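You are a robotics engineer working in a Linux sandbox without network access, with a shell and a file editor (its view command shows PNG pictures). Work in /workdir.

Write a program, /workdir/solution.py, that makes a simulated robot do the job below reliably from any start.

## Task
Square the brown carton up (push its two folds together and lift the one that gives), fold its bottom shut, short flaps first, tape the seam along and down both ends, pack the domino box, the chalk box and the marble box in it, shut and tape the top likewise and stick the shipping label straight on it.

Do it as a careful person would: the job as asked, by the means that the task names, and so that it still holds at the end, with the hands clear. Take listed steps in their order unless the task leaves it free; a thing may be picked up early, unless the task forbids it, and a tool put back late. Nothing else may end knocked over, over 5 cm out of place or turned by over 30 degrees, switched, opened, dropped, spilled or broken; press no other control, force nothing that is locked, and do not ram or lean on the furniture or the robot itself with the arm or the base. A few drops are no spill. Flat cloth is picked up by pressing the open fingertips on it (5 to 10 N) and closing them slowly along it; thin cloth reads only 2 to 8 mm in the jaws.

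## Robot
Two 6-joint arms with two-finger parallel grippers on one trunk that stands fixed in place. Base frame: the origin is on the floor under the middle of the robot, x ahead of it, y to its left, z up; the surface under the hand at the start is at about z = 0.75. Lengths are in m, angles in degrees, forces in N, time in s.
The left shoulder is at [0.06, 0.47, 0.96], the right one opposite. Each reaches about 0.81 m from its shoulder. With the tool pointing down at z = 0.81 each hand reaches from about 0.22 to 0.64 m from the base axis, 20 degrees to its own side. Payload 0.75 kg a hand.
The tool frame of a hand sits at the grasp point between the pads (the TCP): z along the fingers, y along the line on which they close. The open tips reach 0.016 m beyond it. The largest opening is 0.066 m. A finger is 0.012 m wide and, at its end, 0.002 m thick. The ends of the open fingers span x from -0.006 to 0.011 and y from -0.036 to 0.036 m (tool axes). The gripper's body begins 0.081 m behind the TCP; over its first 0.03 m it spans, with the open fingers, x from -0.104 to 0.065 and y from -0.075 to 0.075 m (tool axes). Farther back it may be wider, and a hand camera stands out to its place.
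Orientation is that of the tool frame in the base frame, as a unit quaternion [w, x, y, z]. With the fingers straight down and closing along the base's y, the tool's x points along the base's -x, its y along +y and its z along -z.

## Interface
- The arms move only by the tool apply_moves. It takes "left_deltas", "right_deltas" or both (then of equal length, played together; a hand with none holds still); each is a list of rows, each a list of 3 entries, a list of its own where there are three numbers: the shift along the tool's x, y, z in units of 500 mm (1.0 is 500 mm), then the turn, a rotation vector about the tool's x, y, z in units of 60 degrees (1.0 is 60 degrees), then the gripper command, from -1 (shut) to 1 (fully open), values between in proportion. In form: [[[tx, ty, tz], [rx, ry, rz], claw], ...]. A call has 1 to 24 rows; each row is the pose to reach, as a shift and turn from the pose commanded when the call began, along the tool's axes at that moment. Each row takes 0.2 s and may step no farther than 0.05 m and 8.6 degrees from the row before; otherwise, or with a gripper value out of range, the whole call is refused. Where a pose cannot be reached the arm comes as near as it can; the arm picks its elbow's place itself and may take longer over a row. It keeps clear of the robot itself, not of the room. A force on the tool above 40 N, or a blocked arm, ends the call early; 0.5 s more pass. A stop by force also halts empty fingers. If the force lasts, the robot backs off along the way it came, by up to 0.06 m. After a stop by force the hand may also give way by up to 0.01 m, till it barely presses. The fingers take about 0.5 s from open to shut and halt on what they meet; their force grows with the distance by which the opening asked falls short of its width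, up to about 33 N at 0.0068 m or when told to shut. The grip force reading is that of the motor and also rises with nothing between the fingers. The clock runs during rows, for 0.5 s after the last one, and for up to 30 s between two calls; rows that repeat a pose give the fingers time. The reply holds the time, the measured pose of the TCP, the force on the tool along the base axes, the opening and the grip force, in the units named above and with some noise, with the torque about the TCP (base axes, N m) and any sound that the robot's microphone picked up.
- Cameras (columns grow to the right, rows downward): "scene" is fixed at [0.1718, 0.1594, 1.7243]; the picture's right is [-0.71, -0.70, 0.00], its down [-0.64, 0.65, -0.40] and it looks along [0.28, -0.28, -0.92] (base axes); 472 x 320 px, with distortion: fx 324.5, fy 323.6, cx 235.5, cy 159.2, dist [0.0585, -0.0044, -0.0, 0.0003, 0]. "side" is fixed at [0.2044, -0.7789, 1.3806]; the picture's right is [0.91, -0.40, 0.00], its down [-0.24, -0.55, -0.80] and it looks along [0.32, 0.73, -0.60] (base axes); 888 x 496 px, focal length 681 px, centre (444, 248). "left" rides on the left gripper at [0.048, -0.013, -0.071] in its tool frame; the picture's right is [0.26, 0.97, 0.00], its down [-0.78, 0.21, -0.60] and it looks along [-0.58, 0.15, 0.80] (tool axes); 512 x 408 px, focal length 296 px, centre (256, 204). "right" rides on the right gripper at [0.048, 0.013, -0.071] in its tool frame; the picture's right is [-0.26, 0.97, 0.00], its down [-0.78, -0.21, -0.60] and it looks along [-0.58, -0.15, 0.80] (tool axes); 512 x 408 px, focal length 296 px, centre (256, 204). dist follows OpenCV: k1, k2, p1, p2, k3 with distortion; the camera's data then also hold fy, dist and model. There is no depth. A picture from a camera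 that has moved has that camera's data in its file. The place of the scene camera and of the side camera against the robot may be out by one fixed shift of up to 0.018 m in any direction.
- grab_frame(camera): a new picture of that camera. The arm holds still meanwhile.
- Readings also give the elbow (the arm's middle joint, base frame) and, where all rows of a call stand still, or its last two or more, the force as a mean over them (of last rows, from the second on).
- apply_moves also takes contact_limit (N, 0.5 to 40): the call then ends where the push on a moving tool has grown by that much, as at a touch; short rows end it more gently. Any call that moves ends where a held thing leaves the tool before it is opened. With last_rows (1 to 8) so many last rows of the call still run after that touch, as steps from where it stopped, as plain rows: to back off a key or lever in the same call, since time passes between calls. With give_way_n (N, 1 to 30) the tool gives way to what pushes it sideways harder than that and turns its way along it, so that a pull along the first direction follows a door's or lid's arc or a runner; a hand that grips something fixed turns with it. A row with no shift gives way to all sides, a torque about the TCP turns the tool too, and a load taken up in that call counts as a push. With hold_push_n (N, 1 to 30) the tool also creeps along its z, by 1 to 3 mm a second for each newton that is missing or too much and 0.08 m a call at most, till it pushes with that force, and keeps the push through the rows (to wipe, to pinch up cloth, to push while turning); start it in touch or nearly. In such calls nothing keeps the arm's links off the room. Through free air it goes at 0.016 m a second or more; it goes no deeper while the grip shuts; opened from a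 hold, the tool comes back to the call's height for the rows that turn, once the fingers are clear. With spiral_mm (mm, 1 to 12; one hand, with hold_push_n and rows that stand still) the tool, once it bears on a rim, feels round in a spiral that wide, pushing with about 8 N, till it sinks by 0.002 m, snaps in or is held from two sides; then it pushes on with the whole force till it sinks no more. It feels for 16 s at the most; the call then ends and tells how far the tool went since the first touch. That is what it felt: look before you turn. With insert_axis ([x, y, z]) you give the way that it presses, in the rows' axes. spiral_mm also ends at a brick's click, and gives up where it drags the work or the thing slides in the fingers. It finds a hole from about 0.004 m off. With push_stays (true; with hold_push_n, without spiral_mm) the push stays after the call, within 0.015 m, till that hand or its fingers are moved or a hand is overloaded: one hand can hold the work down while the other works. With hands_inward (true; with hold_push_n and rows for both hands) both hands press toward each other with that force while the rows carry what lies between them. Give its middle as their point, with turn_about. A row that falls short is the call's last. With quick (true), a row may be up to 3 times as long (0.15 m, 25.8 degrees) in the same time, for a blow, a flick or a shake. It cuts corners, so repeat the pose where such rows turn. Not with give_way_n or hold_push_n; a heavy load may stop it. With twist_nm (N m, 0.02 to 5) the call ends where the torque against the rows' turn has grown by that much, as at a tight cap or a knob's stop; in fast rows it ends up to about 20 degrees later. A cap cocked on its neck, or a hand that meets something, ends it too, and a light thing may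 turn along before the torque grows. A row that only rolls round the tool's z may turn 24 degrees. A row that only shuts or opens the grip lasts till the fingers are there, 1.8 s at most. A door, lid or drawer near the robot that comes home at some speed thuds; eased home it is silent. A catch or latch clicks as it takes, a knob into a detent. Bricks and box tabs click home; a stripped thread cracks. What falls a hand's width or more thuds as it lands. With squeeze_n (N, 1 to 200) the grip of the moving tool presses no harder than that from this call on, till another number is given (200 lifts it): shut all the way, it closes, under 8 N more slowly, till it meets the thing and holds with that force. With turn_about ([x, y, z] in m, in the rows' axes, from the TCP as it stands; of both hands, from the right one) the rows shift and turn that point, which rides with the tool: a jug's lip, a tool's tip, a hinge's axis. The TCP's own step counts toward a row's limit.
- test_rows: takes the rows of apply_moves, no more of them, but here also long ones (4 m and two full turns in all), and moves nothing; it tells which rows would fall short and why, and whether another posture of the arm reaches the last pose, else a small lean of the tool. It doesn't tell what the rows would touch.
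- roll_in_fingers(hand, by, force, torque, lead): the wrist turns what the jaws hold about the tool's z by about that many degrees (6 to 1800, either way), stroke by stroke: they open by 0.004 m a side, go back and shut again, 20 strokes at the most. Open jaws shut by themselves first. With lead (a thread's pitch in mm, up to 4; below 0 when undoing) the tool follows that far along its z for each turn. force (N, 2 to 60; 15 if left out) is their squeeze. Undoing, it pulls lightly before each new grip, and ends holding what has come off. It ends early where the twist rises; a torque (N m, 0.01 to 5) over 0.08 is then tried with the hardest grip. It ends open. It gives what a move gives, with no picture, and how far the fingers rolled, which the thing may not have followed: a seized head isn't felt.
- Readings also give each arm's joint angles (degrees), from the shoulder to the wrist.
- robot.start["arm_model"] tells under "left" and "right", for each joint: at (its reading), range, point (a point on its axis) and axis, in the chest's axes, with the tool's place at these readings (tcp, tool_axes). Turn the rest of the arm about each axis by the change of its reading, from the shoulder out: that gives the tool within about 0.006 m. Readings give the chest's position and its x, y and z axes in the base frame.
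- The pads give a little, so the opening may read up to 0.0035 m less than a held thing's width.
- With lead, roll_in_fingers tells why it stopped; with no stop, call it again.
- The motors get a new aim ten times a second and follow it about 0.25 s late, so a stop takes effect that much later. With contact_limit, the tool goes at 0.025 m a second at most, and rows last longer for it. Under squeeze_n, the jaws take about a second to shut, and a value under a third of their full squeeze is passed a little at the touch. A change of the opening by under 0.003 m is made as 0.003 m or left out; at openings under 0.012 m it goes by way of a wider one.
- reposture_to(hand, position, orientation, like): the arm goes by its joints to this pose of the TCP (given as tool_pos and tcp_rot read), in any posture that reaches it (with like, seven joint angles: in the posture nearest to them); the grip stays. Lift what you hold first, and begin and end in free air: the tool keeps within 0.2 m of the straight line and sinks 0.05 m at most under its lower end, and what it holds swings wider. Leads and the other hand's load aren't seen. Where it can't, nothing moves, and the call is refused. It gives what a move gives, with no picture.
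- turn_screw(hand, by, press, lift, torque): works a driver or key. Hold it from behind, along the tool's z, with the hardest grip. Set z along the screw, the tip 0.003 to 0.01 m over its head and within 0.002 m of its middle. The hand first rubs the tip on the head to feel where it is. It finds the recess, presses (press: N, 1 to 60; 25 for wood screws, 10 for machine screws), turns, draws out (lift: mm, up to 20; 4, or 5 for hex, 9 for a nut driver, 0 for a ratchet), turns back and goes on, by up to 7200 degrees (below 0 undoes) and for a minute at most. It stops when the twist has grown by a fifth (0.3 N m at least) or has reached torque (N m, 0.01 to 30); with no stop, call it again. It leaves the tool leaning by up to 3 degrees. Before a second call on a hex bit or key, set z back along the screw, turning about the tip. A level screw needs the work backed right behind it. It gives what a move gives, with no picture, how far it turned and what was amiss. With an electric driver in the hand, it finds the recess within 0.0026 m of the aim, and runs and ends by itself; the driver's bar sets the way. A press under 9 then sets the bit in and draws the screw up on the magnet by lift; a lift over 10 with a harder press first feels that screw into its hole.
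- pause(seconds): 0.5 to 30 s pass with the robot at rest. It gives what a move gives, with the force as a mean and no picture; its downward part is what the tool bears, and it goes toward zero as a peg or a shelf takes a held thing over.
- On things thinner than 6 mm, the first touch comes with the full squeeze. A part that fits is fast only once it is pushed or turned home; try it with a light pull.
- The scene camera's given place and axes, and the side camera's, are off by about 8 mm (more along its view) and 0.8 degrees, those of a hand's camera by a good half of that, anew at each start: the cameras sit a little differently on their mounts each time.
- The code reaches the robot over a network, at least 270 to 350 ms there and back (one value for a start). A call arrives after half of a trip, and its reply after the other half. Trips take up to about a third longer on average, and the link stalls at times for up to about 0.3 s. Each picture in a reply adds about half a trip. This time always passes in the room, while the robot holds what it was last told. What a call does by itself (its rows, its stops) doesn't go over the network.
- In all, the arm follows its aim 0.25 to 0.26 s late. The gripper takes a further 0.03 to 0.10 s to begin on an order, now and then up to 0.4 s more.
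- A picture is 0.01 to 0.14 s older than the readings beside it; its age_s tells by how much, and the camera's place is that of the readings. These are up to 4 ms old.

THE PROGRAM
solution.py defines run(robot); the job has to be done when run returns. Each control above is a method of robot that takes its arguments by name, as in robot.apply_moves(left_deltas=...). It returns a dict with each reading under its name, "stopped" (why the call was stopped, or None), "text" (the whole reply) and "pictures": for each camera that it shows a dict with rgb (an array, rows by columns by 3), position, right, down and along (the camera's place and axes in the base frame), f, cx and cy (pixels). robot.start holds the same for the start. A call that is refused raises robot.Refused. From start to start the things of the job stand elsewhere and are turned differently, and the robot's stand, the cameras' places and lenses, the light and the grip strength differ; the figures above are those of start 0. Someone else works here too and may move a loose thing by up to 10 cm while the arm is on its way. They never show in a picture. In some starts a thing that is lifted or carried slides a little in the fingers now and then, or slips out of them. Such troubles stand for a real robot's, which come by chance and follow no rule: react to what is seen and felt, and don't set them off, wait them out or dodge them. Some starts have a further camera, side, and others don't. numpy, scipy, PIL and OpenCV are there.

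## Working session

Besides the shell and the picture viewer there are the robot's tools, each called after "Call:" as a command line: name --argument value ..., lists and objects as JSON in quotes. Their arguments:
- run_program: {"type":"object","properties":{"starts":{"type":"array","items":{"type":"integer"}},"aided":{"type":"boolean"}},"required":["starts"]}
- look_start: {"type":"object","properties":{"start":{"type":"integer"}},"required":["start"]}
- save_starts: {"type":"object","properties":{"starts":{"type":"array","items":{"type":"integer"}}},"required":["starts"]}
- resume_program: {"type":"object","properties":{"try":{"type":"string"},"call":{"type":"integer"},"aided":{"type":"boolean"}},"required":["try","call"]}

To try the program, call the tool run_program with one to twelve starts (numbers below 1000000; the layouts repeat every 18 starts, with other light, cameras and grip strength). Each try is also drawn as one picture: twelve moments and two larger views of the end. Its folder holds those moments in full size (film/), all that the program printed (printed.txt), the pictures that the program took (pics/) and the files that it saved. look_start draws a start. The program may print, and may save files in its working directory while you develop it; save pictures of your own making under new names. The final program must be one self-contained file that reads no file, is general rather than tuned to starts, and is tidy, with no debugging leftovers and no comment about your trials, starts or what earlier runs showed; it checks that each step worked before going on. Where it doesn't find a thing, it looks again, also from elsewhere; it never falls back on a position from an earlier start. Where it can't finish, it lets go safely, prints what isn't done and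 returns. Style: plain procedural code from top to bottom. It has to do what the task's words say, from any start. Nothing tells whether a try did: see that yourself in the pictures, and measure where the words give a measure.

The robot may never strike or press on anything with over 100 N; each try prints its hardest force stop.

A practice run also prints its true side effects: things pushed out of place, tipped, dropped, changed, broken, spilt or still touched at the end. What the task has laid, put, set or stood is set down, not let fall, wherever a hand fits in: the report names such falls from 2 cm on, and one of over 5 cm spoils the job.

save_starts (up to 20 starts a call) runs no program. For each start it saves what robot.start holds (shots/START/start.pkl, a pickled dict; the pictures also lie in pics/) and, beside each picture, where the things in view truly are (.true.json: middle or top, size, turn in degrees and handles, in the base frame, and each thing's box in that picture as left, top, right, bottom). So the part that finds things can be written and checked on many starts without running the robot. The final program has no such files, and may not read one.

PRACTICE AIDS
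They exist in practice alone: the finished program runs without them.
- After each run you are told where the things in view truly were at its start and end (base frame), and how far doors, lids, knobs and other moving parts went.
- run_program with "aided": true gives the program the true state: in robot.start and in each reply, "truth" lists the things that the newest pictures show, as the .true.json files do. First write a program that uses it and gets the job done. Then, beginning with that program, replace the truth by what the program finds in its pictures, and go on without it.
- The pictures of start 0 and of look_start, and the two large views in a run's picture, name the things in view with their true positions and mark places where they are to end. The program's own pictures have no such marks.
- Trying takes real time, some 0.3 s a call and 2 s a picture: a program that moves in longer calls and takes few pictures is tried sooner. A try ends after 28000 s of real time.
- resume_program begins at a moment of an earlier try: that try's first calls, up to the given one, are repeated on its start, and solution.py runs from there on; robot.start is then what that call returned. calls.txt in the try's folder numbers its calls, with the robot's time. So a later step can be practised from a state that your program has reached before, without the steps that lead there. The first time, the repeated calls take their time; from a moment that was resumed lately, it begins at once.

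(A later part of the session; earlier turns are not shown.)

```bash
cd /workdir; ls; ls dev src runs; cat dev/mk.sh
```

```text
__pycache__
dev
pics
runs
shots
solution.py
src
start0
v
dev:
ba1.py
ba2.py
ba3.py
dbg.py
design.py
e1.py
e10.py
e11.py
e12.py
e13.py
e14.py
e15.py
e16.py
e17.py
e2.py
e3.py
e4.py
e5.py
e6.py
e7.py
e8.py
e9.py
kin.py
lib0.py
mk.sh
mont.py
t.py
u.py
vis0.py

runs:
002_start1
003_start1
004_start1
005_start1
006_start1
006_start19
007_start1
007_start19
008_start1
008_start19
008_start7
009_start0
009_start1
009_start7
010_start7
011_start7
012_start7
013_start1
014_start1
015_start1
016_start1
017_start1
018_start1
019_start1
020_start1
021_start1
022_start1
023_start1
024_start1
025_start1
026_start1
027_start1
028_start1
029_start1
030_start1

src:
a_base.py
b_calib.py
#!/bin/bash
# mk.sh experiment.py : solution.py = src (without z_) + dbg + experiment
cd /workdir; cat $(ls src/[a-y]*.py) dev/dbg.py dev/$1 > solution.py; python -m py_compile solution.py
```

```bash
cd /workdir; cat src/a_base.py; cat dev/dbg.py
```

```text
import cv2
import numpy as np
from scipy.spatial.transform import Rotation

HANDS = ('left', 'right')
X, Y, Z = np.eye(3)
S = {}          # what is known: the robot, its last readings, its calibration, the things


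class Failed(Exception):
    """A step of the job that could not be done."""


# ---------------------------------------------------------------- geometry

def sind(a):
    return np.sin(np.radians(a))


def cosd(a):
    return np.cos(np.radians(a))


def norm(v):
    return float(np.linalg.norm(v))


def unit(v):
    return np.asarray(v, float) / norm(v)


def wrap(a, period=360):
    return (a + period / 2) % period - period / 2


def heading(a):
    return np.array([cosd(a), sind(a), 0.0])


def yaw_of(v):
    return float(np.degrees(np.arctan2(v[1], v[0])))


def turn(degrees):
    """Rotation matrix of a rotation vector in degrees."""
    return cv2.Rodrigues(np.radians(np.array(degrees, float)))[0]


def turn_of(R):
    return np.degrees(Rotation.from_matrix(R).as_rotvec())


def axes_zy(z, y):
    """Tool axes with the fingers along z, closing as near along y as can be."""
    z = unit(z)
    y = unit(y - z * np.dot(y, z))
    return np.column_stack([np.cross(y, z), y, z])


def axes_zx(z, x):
    z = unit(z)
    x = unit(x - z * np.dot(x, z))
    return np.column_stack([x, np.cross(z, x), z])


def placed(point, R, offset):
    """The tool pose that brings the tool's point `offset` to `point`."""
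    return point - R @ np.asarray(offset, float), R


# ---------------------------------------------------------------- the arms

LIMITS = np.array([[-175, 175], [-104, 70], [2, 178], [-175, 175], [-105, 126], [-175, 175]], float)
UPPER, FORE, HAND, BEND = 0.30594, 0.3, 0.1997, 11.31
SIDE = {'left': -1, 'right': 1}
TIP = 0.016


def about_z(a):
    c, s = cosd(a), sind(a)
    return np.array([[c, -s, 0], [s, c, 0], [0, 0, 1.0]])


def about_y(a):
    c, s = cosd(a), sind(a)
    return np.array([[c, 0, s], [0, 1.0, 0], [-s, 0, c]])


def shoulder(hand):
    return np.array([0.06, -SIDE[hand] * 0.47, 0.96])


def links(hand, q):
    """Elbow, wrist, TCP and tool axes at the joint angles q."""
    s = SIDE[hand]
    A = about_z(s * q[0])
    B = A @ about_y(q[1] + q[2])
    R = B @ about_z(s * q[3]) @ about_y(q[4]) @ about_z(s * q[5])
    elbow = shoulder(hand) + A @ about_y(q[1] + BEND)[:, 2] * UPPER
    wrist = elbow + B[:, 2] * FORE
    return elbow, wrist, wrist + R[:, 2] * HAND, R


def forward(hand, q):
    return links(hand, q)[2:]


def inverse(hand, p, R, near=None, margin=0.0):
    """Joint angles for a tool pose, in the posture nearest to `near`; None if there are none."""
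    s = SIDE[hand]
    d = p - R[:, 2] * HAND - shoulder(hand)
    reach = norm(d)
    if not 0.1 < reach < UPPER + FORE - 0.002 - margin * 0.002:
        return None
    azimuth = yaw_of(d)
    down = np.degrees(np.arccos(d[2] / reach))
    q2 = down - BEND - np.degrees(np.arccos((UPPER ** 2 + reach ** 2 - FORE ** 2) / (2 * UPPER * reach)))
    pitch = down + np.degrees(np.arccos((FORE ** 2 + reach ** 2 - UPPER ** 2) / (2 * FORE * reach)))
    W = (about_z(azimuth) @ about_y(pitch)).T @ R
    found = []
    for f in (1, -1):
        q = np.array([s * azimuth, q2, pitch - q2, s * yaw_of(f * W[:, 2]),
                      f * np.degrees(np.arccos(np.clip(W[2, 2], -1, 1))), s * yaw_of([-f * W[2, 0], f * W[2, 1]])])
        if (q >= LIMITS[:, 0] + margin).all() and (q <= LIMITS[:, 1] - margin).all():
            found.append(q)
    near = np.array([30, 0, 90, 0, 90, 0]) if near is None else near
    return min(found, key=lambda q: np.abs(q - near).sum()) if found else None


def read_pose(hand):
    w, x, y, z = S['read'][hand + '_tcp_rot']
    return np.array(S['read'][hand + '_tool_pos']), Rotation.from_quat([x, y, z, w]).as_matrix()


def read_joints(hand):
    coarse = np.delete(S['read'][hand + '_joint angles'], 2)
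    fine = inverse(hand, *read_pose(hand), near=coarse)
    return coarse if fine is None or np.abs(fine - coarse).max() > 0.5 else fine


def joints(hand):
    """The true joint angles: the readings plus their calibrated offsets."""
    return read_joints(hand) + S[hand]['offset']


def pose(hand):
    return forward(hand, joints(hand))


def aim(hand):
    return forward(hand, S[hand]['aim'])


def gap(hand):
    return S['read'][hand + '_finger_gap']


def claw(width):
    return float(np.clip(2 * width / 0.066 - 1, -1, 1))


def call(name, **arguments):
    reply = getattr(S['robot'], name)(**arguments)
    if 'time' in reply:
        S['read'] = reply
    return reply


def trailing(hand, q, way):
    """How far the soft joints stay behind their command when they move in the senses `way`."""
    elbow, wrist, tcp, _ = links(hand, q)
    out = heading(SIDE[hand] * q[0])
    load = 9.81 * np.dot(0.85 * elbow + 0.99 * wrist + 0.36 * tcp - 2.2 * shoulder(hand), out)
    friction = np.array([0.17, 0.1 + 0.16 * load, 0.32, 0.23, 0.29, 0.23]) * S[hand]['friction']
    return friction * way + np.array([0, -0.06 - 0.17 * load, -0.5, 0.05, 0.12, 0])


def sync(hand):
    """Command the pose where the arm stands, so that the commanded pose is known exactly."""
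    reading = S['read']
    S[hand].update(command=read_pose(hand), aim=joints(hand), way=np.zeros(6))
    call('reposture_to', hand=hand, position=list(reading[hand + '_tool_pos']),
         orientation=list(reading[hand + '_tcp_rot']), like=list(reading[hand + '_joint angles']))


def rows_of(hand, commands):
    p0, R0 = S[hand]['command']
    return [[(R0.T @ (p - p0) / 0.5).tolist(), (turn_of(R0.T @ R) / 60).tolist(), float(g)] for p, R, g in commands]


def play(tracks, **options):
    """Run lists of (true joint angles, grip) for one or both arms. False if the robot stopped early."""
    commands = {hand: [] for hand in tracks}
    last = {hand: S[hand]['command'] for hand in tracks}
    for k in range(max(len(track) for track in tracks.values())):
        goal, parts = {}, 1
        for hand, track in tracks.items():
            q, grip = track[min(k, len(track) - 1)]
            arm = S[hand]
            arm['way'] = np.clip(arm['way'] + (q - arm['aim']) / 0.25, -1, 1)
            arm.update(aim=q, grip=grip)
            p, R = forward(hand, q - arm['offset'] + trailing(hand, q, arm['way']) + arm['trim'])
            goal[hand] = p, turn_of(last[hand][1].T @ R)
            parts = max(parts, int(norm(p - last[hand][0]) / 0.049) + 1, int(norm(goal[hand][1]) / 8.4) + 1)
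        for hand, (p, spin) in goal.items():
            p0, R0 = last[hand]
            commands[hand] += [(p0 + (p - p0) * i / parts, R0 @ turn(spin * i / parts), S[hand]['grip'])
                               for i in range(1, parts + 1)]
            last[hand] = commands[hand][-1][:2]
    for k in range(0, len(commands[hand]), 24):
        reply = call('apply_moves', **{h + '_deltas': rows_of(h, c[k:k + 24]) for h, c in commands.items()}, **options)
        for hand in tracks:
            S[hand]['command'] = commands[hand][k:k + 24][-1][:2]
        if reply['stopped']:
            for hand in tracks:
                S[hand].update(command=read_pose(hand), aim=joints(hand), way=np.zeros(6), trim=np.zeros(6))
            return False
    return True


def track_of(hand, poses):
    """Joint angles along a list of (position, axes[, grip])."""
    q, grip, track = S[hand]['aim'], S[hand]['grip'], []
    for target in poses:
        q = inverse(hand, target[0], target[1], near=q)
        if q is None:
            raise Failed(f'the {hand} hand cannot reach {np.round(target[0], 3)}')
        grip = target[2] if len(target) > 2 else grip
        track.append((q, grip))
    return track


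def follow(hold=0, left=None, right=None, **options):
    """Move along lists of poses, one for each row."""
    lists = {hand: poses for hand, poses in zip(HANDS, (left, right)) if poses}
    return play({hand: track_of(hand, poses + poses[-1:] * hold) for hand, poses in lists.items()}, **options)


def between(a, b, count):
    spin = turn_of(a[1].T @ b[1])
    return [(a[0] + (b[0] - a[0]) * i / count, a[1] @ turn(spin * i / count), *b[2:]) for i in range(1, count + 1)]


def rows_needed(a, b, step):
    return int(max(norm(b[0] - a[0]) / step, norm(turn_of(a[1].T @ b[1])) / min(7, step * 250))) + 1


def move(left=None, right=None, step=0.035, **options):
    """Move one or both tools in a straight line to (position, axes[, grip])."""
    goals = {hand: goal for hand, goal in zip(HANDS, (left, right)) if goal is not None}
    count = max(rows_needed(aim(hand), goal, step) for hand, goal in goals.items())
    return follow(**{hand: between(aim(hand), goal, count) for hand, goal in goals.items()}, **options)


def shift(hand, by, **options):
    p, R = aim(hand)
    return move(**{hand: (p + by, R)}, **options)


def set_grip(hand, grip, hold=2, **options):
    return play({hand: [(S[hand]['aim'], grip)] * (1 + hold)}, **options)


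def swing_joints(goals, step=0.04, **options):
    """Move by the joints to (joint angles, grip) for one or both arms."""
    count = 1
    for hand, (q, _) in goals.items():
        way = [forward(hand, S[hand]['aim'] + (q - S[hand]['aim']) * s) for s in np.linspace(0, 1, 11)]
        count = max(count, 1 + int(10 * max(max(norm(a[0] - b[0]) / step, norm(turn_of(a[1].T @ b[1])) / (190 * step))
                                            for a, b in zip(way, way[1:]))))
    return play({hand: [(S[hand]['aim'] + (q - S[hand]['aim']) * i / count, grip) for i in range(1, count + 1)]
                 for hand, (q, grip) in goals.items()}, **options)


def swing(left=None, right=None, **options):
    goals = {hand: track_of(hand, [goal])[0] for hand, goal in zip(HANDS, (left, right)) if goal is not None}
    return swing_joints(goals, **options)


def reposture(hand, q):
    """Let the robot take an arm to the true joint angles q by its own way, also into another posture."""
    arm = S[hand]
    told = q - arm['offset'] + trailing(hand, q, np.zeros(6))
    p, R = forward(hand, told)
    call('reposture_to', hand=hand, position=p.tolist(), like=np.insert(told, 2, 0).tolist(),
         orientation=np.roll(Rotation.from_matrix(R).as_quat(), 1).tolist())
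    arm.update(command=(p, R), aim=q, way=np.zeros(6))


# ---- dev only
import pickle, os, time
np.set_printoptions(precision=4, suppress=True, linewidth=170)
DBG={'n':0,'T':{},'quiet':False}
START=int(os.getcwd().split('start')[-1]) if 'start' in os.getcwd() else -1
_call=call; _picture=picture
def call(name,**kw):
    r=_call(name,**kw); DBG['n']+=1
    if r.get('truth'):
        DBG['now']={t['name']:t for t in r['truth']}; DBG['T'].update(DBG['now'])
    if 'time' in r:
        extra=[l for l in r['text'].split('\n') if not l.startswith(('time','left_','right_','chest','left joints','right joints','stops so far'))]
        if extra and not DBG['quiet']: print('   >>',DBG['n'],[e[:150] for e in extra])
    return r
def picture(hand):
    s=_picture(hand); pickle.dump(dict(s,n=DBG['n'],truth=DBG.get('now')),open('shot_%03d.pkl'%DBG['n'],'wb')); return s
def mark(name):
    print('MARK',name,'call',DBG['n']); pickle.dump(({k:v for k,v in S.items() if k!='robot'},DBG),open(f'state_{name}.pkl','wb'))
def resume(robot,run,name):
    a,b=pickle.load(open(f'/workdir/runs/{run}/state_{name}.pkl','rb')); S.update(a); DBG.update(b); S['robot']=robot
def truth_start(robot):
    DBG['now']={t['name']:t for t in robot.start.get('truth') or []}; DBG['T'].update(DBG['now'])
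def show(tag='',hands='lr'):
    for h in HANDS:
        if h[0] in hands:
            p,R=pose(h); a=aim(h)
            print(DBG['n'],tag,h[0],np.round(p*1000).astype(int),'err',np.round((p-a[0])*1000,1),np.round(turn_of(R@a[1].T),1),'F',S['read'][h+'_wrist_force'],'gap',gap(h),S['read']['stopped'] or '')
def carton(tag=''):
    T=DBG['now']; s=' '.join(''.join(w[:2] for w in n.split()[2:])+'=%.0f'%t['now'] for n,t in sorted(T.items()) if 'now' in t)
    c=T.get('brown carton'); print('    carton',tag,(c['centre'],c['yaw'],c['tilt']) if c else None,s)
def side(): call('grab_frame',camera='side' if 'side' in DBG.get('cams',['side']) else 'scene')
def fixcal():
    for h in HANDS: S[h]['friction']=np.ones(6)
def look_pose(hand,eye,target,down):
    Rc=axes_zy(np.array(target)-np.array(eye),np.array(down,float))@turn([-10,0,0]); R=Rc@S[hand]['mount'][1].T
    return np.array(eye)-R@S[hand]['mount'][0],R
DOWN=np.diag([-1.,1,-1])
def A(*v): return np.array(v,float)
def ctruth(T=None):
    """front wall centre, axes (u,v,w), theta, flaps from whatever truth parts are listed"""
    T=T or DBG['now']; P={n[13:]:t for n,t in T.items() if n.startswith('brown carton ') and 'pivot' in t}
    w=[P[n]['now'] for n in('left wall','right wall') if n in P]+[180-P[n]['now'] for n in('back wall',) if n in P]
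    t=w[0] if w else DBG.get('theta',90); DBG['theta']=t
    e=A(-cosd(t),0,sind(t)); n=A(sind(t),0,cosd(t)); a=A(.11,0,.0015); b=A(-.11,0,.0015); U,V=X,Y
    M={'left wall':(a+.15*e,-V),'right wall':(b,-V),'back wall':(b+.15*e,-V)}
    for end,s in(('bottom',-1),('top',1)):
        M[f'front {end} flap']=(s*.0505*V,-s*U); M[f'back {end} flap']=(b+.15*e+A(.11,0,.00175)+s*.0505*V,s*U)
        M[f'left {end} flap']=(a+.075*e+n*.00175+s*.047*V,-s*e); M[f'right {end} flap']=(b+.075*e-n*.00175+s*.047*V,s*e)
    ks=[k for k in P if k in M]
    if len(ks)<2: return None
    # (u,v,w) is left-handed: mirror v to fit
    F=A(1,-1,1); m=np.array([M[k][0]*F for k in ks]); d=np.array([P[k]['pivot'] for k in ks])
    H=(d-d.mean(0)).T@(m-m.mean(0))+0.01*sum(np.outer(P[k]['axis'],M[k][1]*F) for k in ks)
    Uu,_,Vt=np.linalg.svd(H); R=Uu@np.diag([1,1,np.linalg.det(Uu@Vt)])@Vt
    return d.mean(0)-R@m.mean(0),R*F,t,{''.join(x[0] if x not in('back','bottom') else x[:2] for x in k.split()[:2]):P[k]['now'] for k in ks if 'flap' in k}
def carton(tag=''):
    c=ctruth()
    if c is None: print('    carton',tag,'not listed'); return
    O,R,t,f=c; mid=O+R@A(-.075*cosd(t),0,.075*sind(t)+.0015)
    print('    carton',tag,'mid',np.round(mid*1000).astype(int),'u',np.round(R[:,0],2),'v',np.round(R[:,1],2),'th %.1f'%t,' '.join('%s=%.0f'%kv for kv in sorted(f.items())))
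ramp=lambda t,a,b: float(np.clip((t-a)/(b-a),0,1))
def cframe():
    O,R,t,f=ctruth(); return O+R@A(-.075*cosd(t),0,.075*sind(t)+.0015),np.column_stack([R[:,0],R[:,2],R[:,1]])
def qs(tag=''): print('    q',tag,[np.round(joints(h)).astype(int).tolist() for h in HANDS])
```

```bash
cd /workdir; cat src/b_calib.py; cat dev/e14.py dev/e15.py dev/e16.py dev/e17.py; cat dev/u.py
```

```text
# ---------------------------------------------------------------- cameras and their calibration

SURVEY = {
    'left': [[67, 0, 110, -21, 75, 52], [67, -5, 112, -21, 53, 111], [38, 30, 58, 7, 93, 89],
             [0, 19, 117, 78, 80, 24], [33, 6, 128, 97, 45, 23], [-9, 8, 131, 79, 69, -12],
             [38, 29, 65, 18, 89, -50], [18, 15, 82, 14, 88, -94], [72, 0, 109, -34, 90, -26]],
    'right': [[39, 21, 68, 5, 102, 79], [56, 8, 102, -24, 70, 96], [53, -16, 121, 26, 43, 61],
              [72, 6, 117, -42, 93, 9], [71, 8, 119, -56, 70, -5], [24, 19, 83, 14, 80, -82],
              [37, 34, 45, 3, 115, -58], [-2, 26, 107, 72, 85, -4], [-19, -6, 133, 56, 65, 3]]}


def begin(robot):
    S.update(robot=robot, read=robot.start, table=0.75)
    for hand in HANDS:
        p, R = read_pose(hand)
        shot = robot.start['pictures'][hand]
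        Rc = Rotation.from_matrix(np.column_stack([shot['right'], shot['down'], shot['along']])).as_matrix()
        S[hand] = dict(offset=np.zeros(6), trim=np.zeros(6), friction=np.ones(6), grip=1.0,
                       mount=(R.T @ (shot['position'] - p), R.T @ Rc))
    for hand in HANDS:
        sync(hand)


def camera_pose(hand, q, mount):
    p, R = forward(hand, q)
    return p + R @ mount[0], R @ mount[1]


def picture(hand):
    """A picture from a hand, with its camera's calibrated place."""
    shot = call('grab_frame', camera=hand)['pictures'][hand]
    p, R = camera_pose(hand, joints(hand), S[hand]['mount'])
    return dict(rgb=np.asarray(shot['rgb'], np.uint8), p=p, R=R, f=shot['f'], c=np.array([shot['cx'], shot['cy']]) - 0.5,
                hand=hand, q=read_joints(hand), tool=pose(hand), gap=gap(hand))


def project(shot, points):
    local = (np.asarray(points, float) - shot['p']) @ shot['R']
    return shot['c'] + shot['f'] * local[..., :2] / np.maximum(local[..., 2:], 1e-3)


def rays(shot, pixels):
    flat = (np.asarray(pixels, float) - shot['c']) / shot['f']
    return np.concatenate([flat, np.ones(flat.shape[:-1] + (1,))], -1) @ shot['R'].T


def on_level(shot, pixels, z):
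    d = rays(shot, pixels)
    return shot['p'] + d * ((z - shot['p'][2]) / np.minimum(d[..., 2], -1e-3))[..., None]


def feature_tracks(shots):
    """Spots of texture seen in three or more pictures: picture index, spot index, pixel, first guess of the spots."""
    sift = cv2.SIFT_create(2500, contrastThreshold=0.01)
    found = []
    for shot in shots:
        keys, words = sift.detectAndCompute(cv2.cvtColor(shot['rgb'], cv2.COLOR_RGB2GRAY), None)
        pixels = np.array([key.pt for key in keys]) - 0.25
        spots = on_level(shot, pixels, 0.76)
        keep = (spots[:, 0] > 0.15) & (spots[:, 0] < 1.0) & (np.abs(spots[:, 1]) < 0.7)
        found.append((pixels[keep], words[keep], spots[keep]))
    group = {}
    for i, (pa, wa, sa) in enumerate(found):
        for j, (pb, wb, sb) in enumerate(found[:i]):
            pairs = np.array([(m[0].queryIdx, m[0].trainIdx) for m in cv2.BFMatcher().knnMatch(wa, wb, k=2)
                              if len(m) == 2 and m[0].distance < 0.78 * m[1].distance], int).reshape(-1, 2)
            a, b = pairs.T
            pairs = pairs[(np.linalg.norm(sa[a] - sb[b], axis=1) < 0.13) & (np.linalg.norm(pa[a] - pb[b], axis=1) > 4)]
            if len(pairs) < 12:
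                continue
            _, good = cv2.findEssentialMat((pa[pairs[:, 0]] - shots[i]['c']) / shots[i]['f'],
                                           (pb[pairs[:, 1]] - shots[j]['c']) / shots[j]['f'],
                                           np.eye(3), cv2.RANSAC, 0.999, 1 / shots[i]['f'])
            if good is not None and (good > 0).sum() >= 12:
                for a, b in pairs[good.ravel() > 0]:
                    joined = group.get((i, a), {(i, a)}) | group.get((j, b), {(j, b)})
                    group.update({member: joined for member in joined})
    tracks = sorted({tuple(sorted(t)) for t in group.values() if len(t) >= 3 and len({i for i, _ in t}) == len(t)})
    if len(tracks) < 60:
        raise Failed('too little texture on the table to calibrate the arms')
    return (np.array([i for t in tracks for i, _ in t]), np.array([n for n, t in enumerate(tracks) for _ in t]),
            np.array([found[i][0][k] for t in tracks for i, k in t]),
            np.array([np.median([found[i][2][k] for i, k in t], axis=0) for t in tracks]))


def corrected(hand, x):
    """Joint offsets and camera mount of one hand out of the vector of both hands' corrections."""
    x = x[:12] if hand == 'left' else x[12:]
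    return x[:6], (S[hand]['mount'][0] + x[6:9] / 1000, S[hand]['mount'][1] @ turn(x[9:]))


def adjust(shots, tracks):
    """Bundle adjustment of the joint offsets, the camera mounts and the spots."""
    view, spot, pixels, first = tracks
    spread = np.array([2, 1, 1, 4, 2, 4, 5, 5, 5, 0.5, 0.5, 0.5] * 2)
    centre, focal = np.array([s['c'] for s in shots])[view], np.array([s['f'] for s in shots])[view, None]

    def misses(x, spots):
        fixes = {hand: corrected(hand, x) for hand in HANDS}
        places = [camera_pose(s['hand'], s['q'] + fixes[s['hand']][0], fixes[s['hand']][1]) for s in shots]
        local = np.einsum('nij,ni->nj', np.array([R for _, R in places])[view],
                          spots[spot] - np.array([p for p, _ in places])[view])
        return centre + focal * local[:, :2] / local[:, 2:] - pixels

    x, spots = np.zeros(24), first.copy()
    for k in range(24):
        r = misses(x, spots)
        weight = 2 / np.sqrt(1 + (r ** 2).sum(1) / max(0.7, 30 * 0.75 ** k) ** 2)[:, None, None]
        Jx = np.stack([(misses(x + d, spots) - r) / 1e-4 for d in np.eye(24) * 1e-4], -1) * weight
        Js = np.stack([(misses(x, spots + d) - r) / 1e-6 for d in np.eye(3) * 1e-6], -1) * weight
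        hold = 1 / (0.03 if k < 6 else 0.2) ** 2
        D, B, g = np.tile(np.eye(3) * hold, (len(spots), 1, 1)), np.zeros((len(spots), 3, 24)), (spots - first) * hold
        np.add.at(D, spot, np.einsum('nki,nkj->nij', Js, Js))
        np.add.at(B, spot, np.einsum('nki,nkj->nij', Js, Jx))
        np.add.at(g, spot, np.einsum('nki,nk->ni', Js, r * weight[..., 0]))
        D = np.linalg.inv(D)
        A = np.einsum('nki,nkj->ij', Jx, Jx) + np.diag(spread ** -2) - np.einsum('nki,nkj->ij', B, D @ B)
        step = -np.linalg.solve(A, np.einsum('nki,nk->i', Jx, r * weight[..., 0]) + x / spread ** 2
                                - np.einsum('nki,nk->i', D @ B, g))
        x = x + step
        spots = spots - np.einsum('nij,nj->ni', D, g + B @ step)
    error = np.linalg.norm(misses(x, spots), axis=1)
    sure = (np.bincount(spot, error) / np.bincount(spot) < 0.8) & (np.sqrt(D[:, 2, 2]) < 0.002)
    return x, spots[sure], float(np.median(error))


def calibrate():
    """Look at the table from many sides and work out the true joint angles and camera places."""
    shots, lags = [], {hand: [] for hand in HANDS}
    for k in range(len(SURVEY['left'])):
        swing_joints({hand: (np.array(SURVEY[hand][k], float), 1.0) for hand in HANDS})
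        call('pause', seconds=0.5)
        for hand in HANDS:
            arm = S[hand]
            lags[hand].append((trailing(hand, arm['aim'], arm['way']) - trailing(hand, arm['aim'], 0 * arm['way']),
                               arm['aim'] - joints(hand)))
            shots.append(picture(hand))
    x, spots, error = adjust(shots, feature_tracks(shots))
    for hand in HANDS:
        arm = S[hand]
        given, short = np.moveaxis(np.array(lags[hand]), 1, 0)
        arm['friction'] = 1 + (given * short).sum(0) / ((given ** 2).sum(0) + 0.4)
        arm['offset'], arm['mount'] = corrected(hand, x)
        arm['aim'] = arm['aim'] + arm['offset']
    for shot in shots:
        q = shot['q'] + S[shot['hand']]['offset']
        shot['p'], shot['R'] = camera_pose(shot['hand'], q, S[shot['hand']]['mount'])
        shot['tool'] = forward(shot['hand'], q)
    S.update(survey=shots, spots=spots, error=error, lags=lags, x=x)
ramp=lambda t,a,b: float(np.clip((t-a)/(b-a),0,1))
EDGE={'left':A(-0.003,0,TIP),'right':A(0.008,0,TIP)}
def run(robot):
    resume(robot,'013_start1','down'); DBG['quiet']=True
    O=A(0.362,-0.008,0.75); u=Y; g=claw(0.03)
    def tip(h,du,z,lean):
        R=axes_zx(-Z*cosd(lean)+SIDE[h]*u*sind(lean),u); return (*placed(O+u*du+Z*z,R,EDGE[h]),g)
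    edges=lambda: np.array([pose(h)[0]+pose(h)[1]@EDGE[h]-O for h in HANDS])
    span=lambda: norm(edges()[0]-edges()[1])
    move(left=(aim('left')[0]+Z*0.05,aim('left')[1]),right=(aim('right')[0]+Z*0.05,aim('right')[1]))
    swing(left=tip('left',0.124,0.05,12),right=tip('right',-0.272,0.05,12))
    move(left=tip('left',0.124,0.012,12),right=tip('right',-0.272,0.012,12))
    move(left=tip('left',0.124,-0.004,12),right=tip('right',-0.272,-0.005,12),step=0.006,hold=1)
    z0=edges()[:,2]-0.0023; print('floor',z0); z0[1]-=0.006; want=A(0.0038,0.0092); z=z0+want
    for k in range(2):
        move(left=tip('left',0.12-0.003*k,z[0],12),right=tip('right',-0.269+0.003*k,z[1],12),step=0.004,hold=1); e=edges()[:,2]-z0-want; z=z-0.7*e; print(e)
    dz=z-want
    move(left=tip('left',0.108,z[0],12),right=tip('right',-0.258,z[1],12),step=0.004,hold=1); print(edges()[:,2]-z0); show('touch')
    move(left=tip('left',0.108,z[0],12),right=tip('right',-0.255,z[1]+0.012,12),step=0.004,hold=1); print(span()); show('lift'); carton()
    move(left=tip('left',0.106,z[0]+0.001,12),right=tip('right',-0.245,z[1]+0.016,12),step=0.004,hold=2); print(span()); show('squeeze'); carton()
    move(left=tip('left',0.106,z[0]+0.001,12),right=tip('right',-0.245,z[1]+0.034,12),step=0.004,hold=2); print(span()); show('up'); carton()
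    if ctruth()[2]<3: return
    def both(t):
        s=0.15*(1-cosd(min(t,82)))
        L=tip('left',0.11-s-0.003+0.004*ramp(t,40,70),dz[0]+0.003+0.005*ramp(t,45,65),12+35*ramp(t,45,88))
        return L,tip('right',-0.11-s-0.15*cosd(t)+0.009-0.005*ramp(t,70,110),z0[1]+0.0045+0.15*sind(t)-0.005*ramp(t,50,85),12-12*ramp(t,40,90))
    for a0,a1,d in((17,47,5),(50,70,4),(73,88,3)):
        P=[both(t) for t in range(a0,a1+1,d)]; follow(left=[p[0] for p in P],right=[p[1] for p in P]); show(a1); carton()
    mark('a88'); picture('right')
    p,R=aim('left'); move(left=(p+u*0.03+Z*0.01,R),step=0.01); carton(); move(left=(p+u*0.12+Z*0.2,R)); show('free','r'); carton()
    for a0,a1 in((92,112),(116,132)):
        follow(right=[both(t)[1] for t in range(a0,a1+1,4)]); show(a1,'r'); carton()
    side(); mark('a132')
    follow(right=[(both(t)[1][0]+Z*0.02*ramp(-t,-132,-105),both(t)[1][1]) for t in range(128,100,-4)]); show('back','r'); carton()
    shift('right',Z*0.05); carton(); call('pause',seconds=10); carton(); side(); mark('square')
ramp=lambda t,a,b: float(np.clip((t-a)/(b-a),0,1))
EDGE={'left':A(-0.003,0,TIP),'right':A(0.008,0,TIP)}
def run(robot):
    resume(robot,'025_start1','a132'); DBG['quiet']=True
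    O=A(0.362,-0.008,0.75); u=Y; g=claw(0.03); s=0.107
    def tip(t,dz=0,du=0):
        R=axes_zx(-Z,u); return (*placed(O+u*(-0.11-s-0.15*cosd(t)+0.002+du)+Z*(-0.0036+0.0035+0.15*sind(t)+0.001+dz),R,EDGE['right']),g)
    def back(t0):
        follow(right=[tip(t,0.012*ramp(-t,-t0,-t0+30),-0.012*ramp(-t,-t0+20,-t0+50)) for t in range(t0,68,-5)],hold=3); carton('rest')
    def bend(t1,wait):
        t=int(ctruth()[2]); move(right=tip(t,0.004,-0.008),step=0.01); move(right=tip(t,0.0,-0.002),step=0.005)
        follow(right=[tip(x,-0.004*ramp(x,t,t+15)) for x in np.linspace(t,t1,14)],hold=1); carton('bent'); show('','r')
        if wait: call('pause',seconds=wait)
    call('pause',seconds=8); carton('held'); back(132)
    bend(140,0); back(140)
    bend(140,8); back(140)
    bend(148,0); back(148)
    shift('right',Z*0.05); call('pause',seconds=20); carton(); side(); mark('square')
def hold(h,P,K,w,v,m,eps,out,g=0.05):
    """two tips on a short wall; m: up direction in (w,v) degrees from +w toward -v"""
    s=-SIDE[h]; mm=K@A(0,cosd(m),-sind(m)); z=-s*K[:,0]*cosd(eps)-mm*sind(eps); R=axes_zx(z,-mm)
    return (*placed(P+K@A(s*(0.1135+out),w,v),R,(0.007,0,TIP)),claw(g))
def run(robot):
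    resume(robot,'027_start1','square'); DBG['quiet']=True; P,K=cframe()
    H=lambda P,K,out: {h:hold(h,P,K,0.04,-0.02,45,25,out) for h in HANDS}
    for h,(p,R,g) in H(P,K,0.04).items():
        reposture(h,inverse(h,p+Z*0.1,R,near=A(30,0,130,-50,-50,-30)))
    show('over'); qs()
    move(**H(P,K,0.015)); move(**H(P,K,0.0),step=0.005,hold=2); show('squeeze'); carton()
    path=[(P+Z*0.02*k,K) for k in range(1,4)]+[(P+Z*(0.06+0.02*sind(2*a))+X*0.02*a/90,turn(Y*a)@K) for a in np.linspace(0,90,16)[1:]]
    T=[H(*x,0.0) for x in path]; mark('held'); picture('left'); picture('right')
    for k in range(0,18,3):
        follow(left=[t['left'] for t in T[k:k+3]],right=[t['right'] for t in T[k:k+3]],hold=1); show('turn'); carton(); side()
        if cframe()[0][2]<0.84: return
    P2,K2=path[-1]; P2=A(P2[0],P2[1],0.75+0.1255-0.004)
    move(**H(P2,K2,0.0),step=0.005,hold=1); show('down'); carton()
    move(**H(P2,K2,0.03),step=0.006); carton(); side(); mark('stand')
def run(robot):
    resume(robot,'029_start1','held'); DBG['quiet']=True
    def st(tag):
        c=ctruth(); print(tag,[np.round(pose(h)[0]*1000,1) for h in HANDS],[S['read'][h+'_wrist_force'] for h in HANDS],np.round(cframe()[0]*1000,1),np.round(c[1][:,0],2),np.round(c[1][:,1],2),c[2])
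    def mv(dz,dy,**k): move(**{h:(aim(h)[0]+Z*dz+Y*SIDE[h]*dy,aim(h)[1]) for h in HANDS},**k)
    st('start')
    for dy in (0,0.004,0.004):
        mv(0,dy,step=0.004,hold=1); st('squeeze')
        for k in range(3): mv(0.005,0,step=0.002,hold=1); st('up')
        mv(-0.015,0,step=0.003,hold=1); st('down')
import os,sys
for f in sorted(os.listdir('/workdir/src')):
    if f.endswith('.py') and f[0]!='z': exec(open('/workdir/src/'+f).read())
import pickle,glob
np.set_printoptions(precision=4, suppress=True, linewidth=170)
def A(*v): return np.array(v,float)
def shots_of(run): return [pickle.load(open(f,'rb')) for f in sorted(glob.glob(f'/workdir/runs/{run}/shot_*.pkl'))]
def state(run,name):
    a,b=pickle.load(open(f'/workdir/runs/{run}/state_{name}.pkl','rb')); S.update(a); return b
def rect(s,O,a,b,na,nb,res):
    i,j=np.meshgrid(np.arange(na),np.arange(nb)); m=project(s,O+i[...,None]*res*a+j[...,None]*res*b).astype(np.float32)
    return cv2.remap(s['rgb'],m[...,0],m[...,1],cv2.INTER_CUBIC)
def save(ims,cols=None,name='a'):
    cols=cols or len(ims); H=max(i.shape[0] for i in ims); W=max(i.shape[1] for i in ims); M=np.zeros(((len(ims)+cols-1)//cols*H,cols*W,3),np.uint8)
    for k,i in enumerate(ims):
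        if i.ndim==2: i=np.dstack([i]*3)
        M[k//cols*H:k//cols*H+i.shape[0],k%cols*W:k%cols*W+i.shape[1]]=i
    cv2.imwrite(f'/workdir/v/{name}.png',M[:,:,::-1])
```

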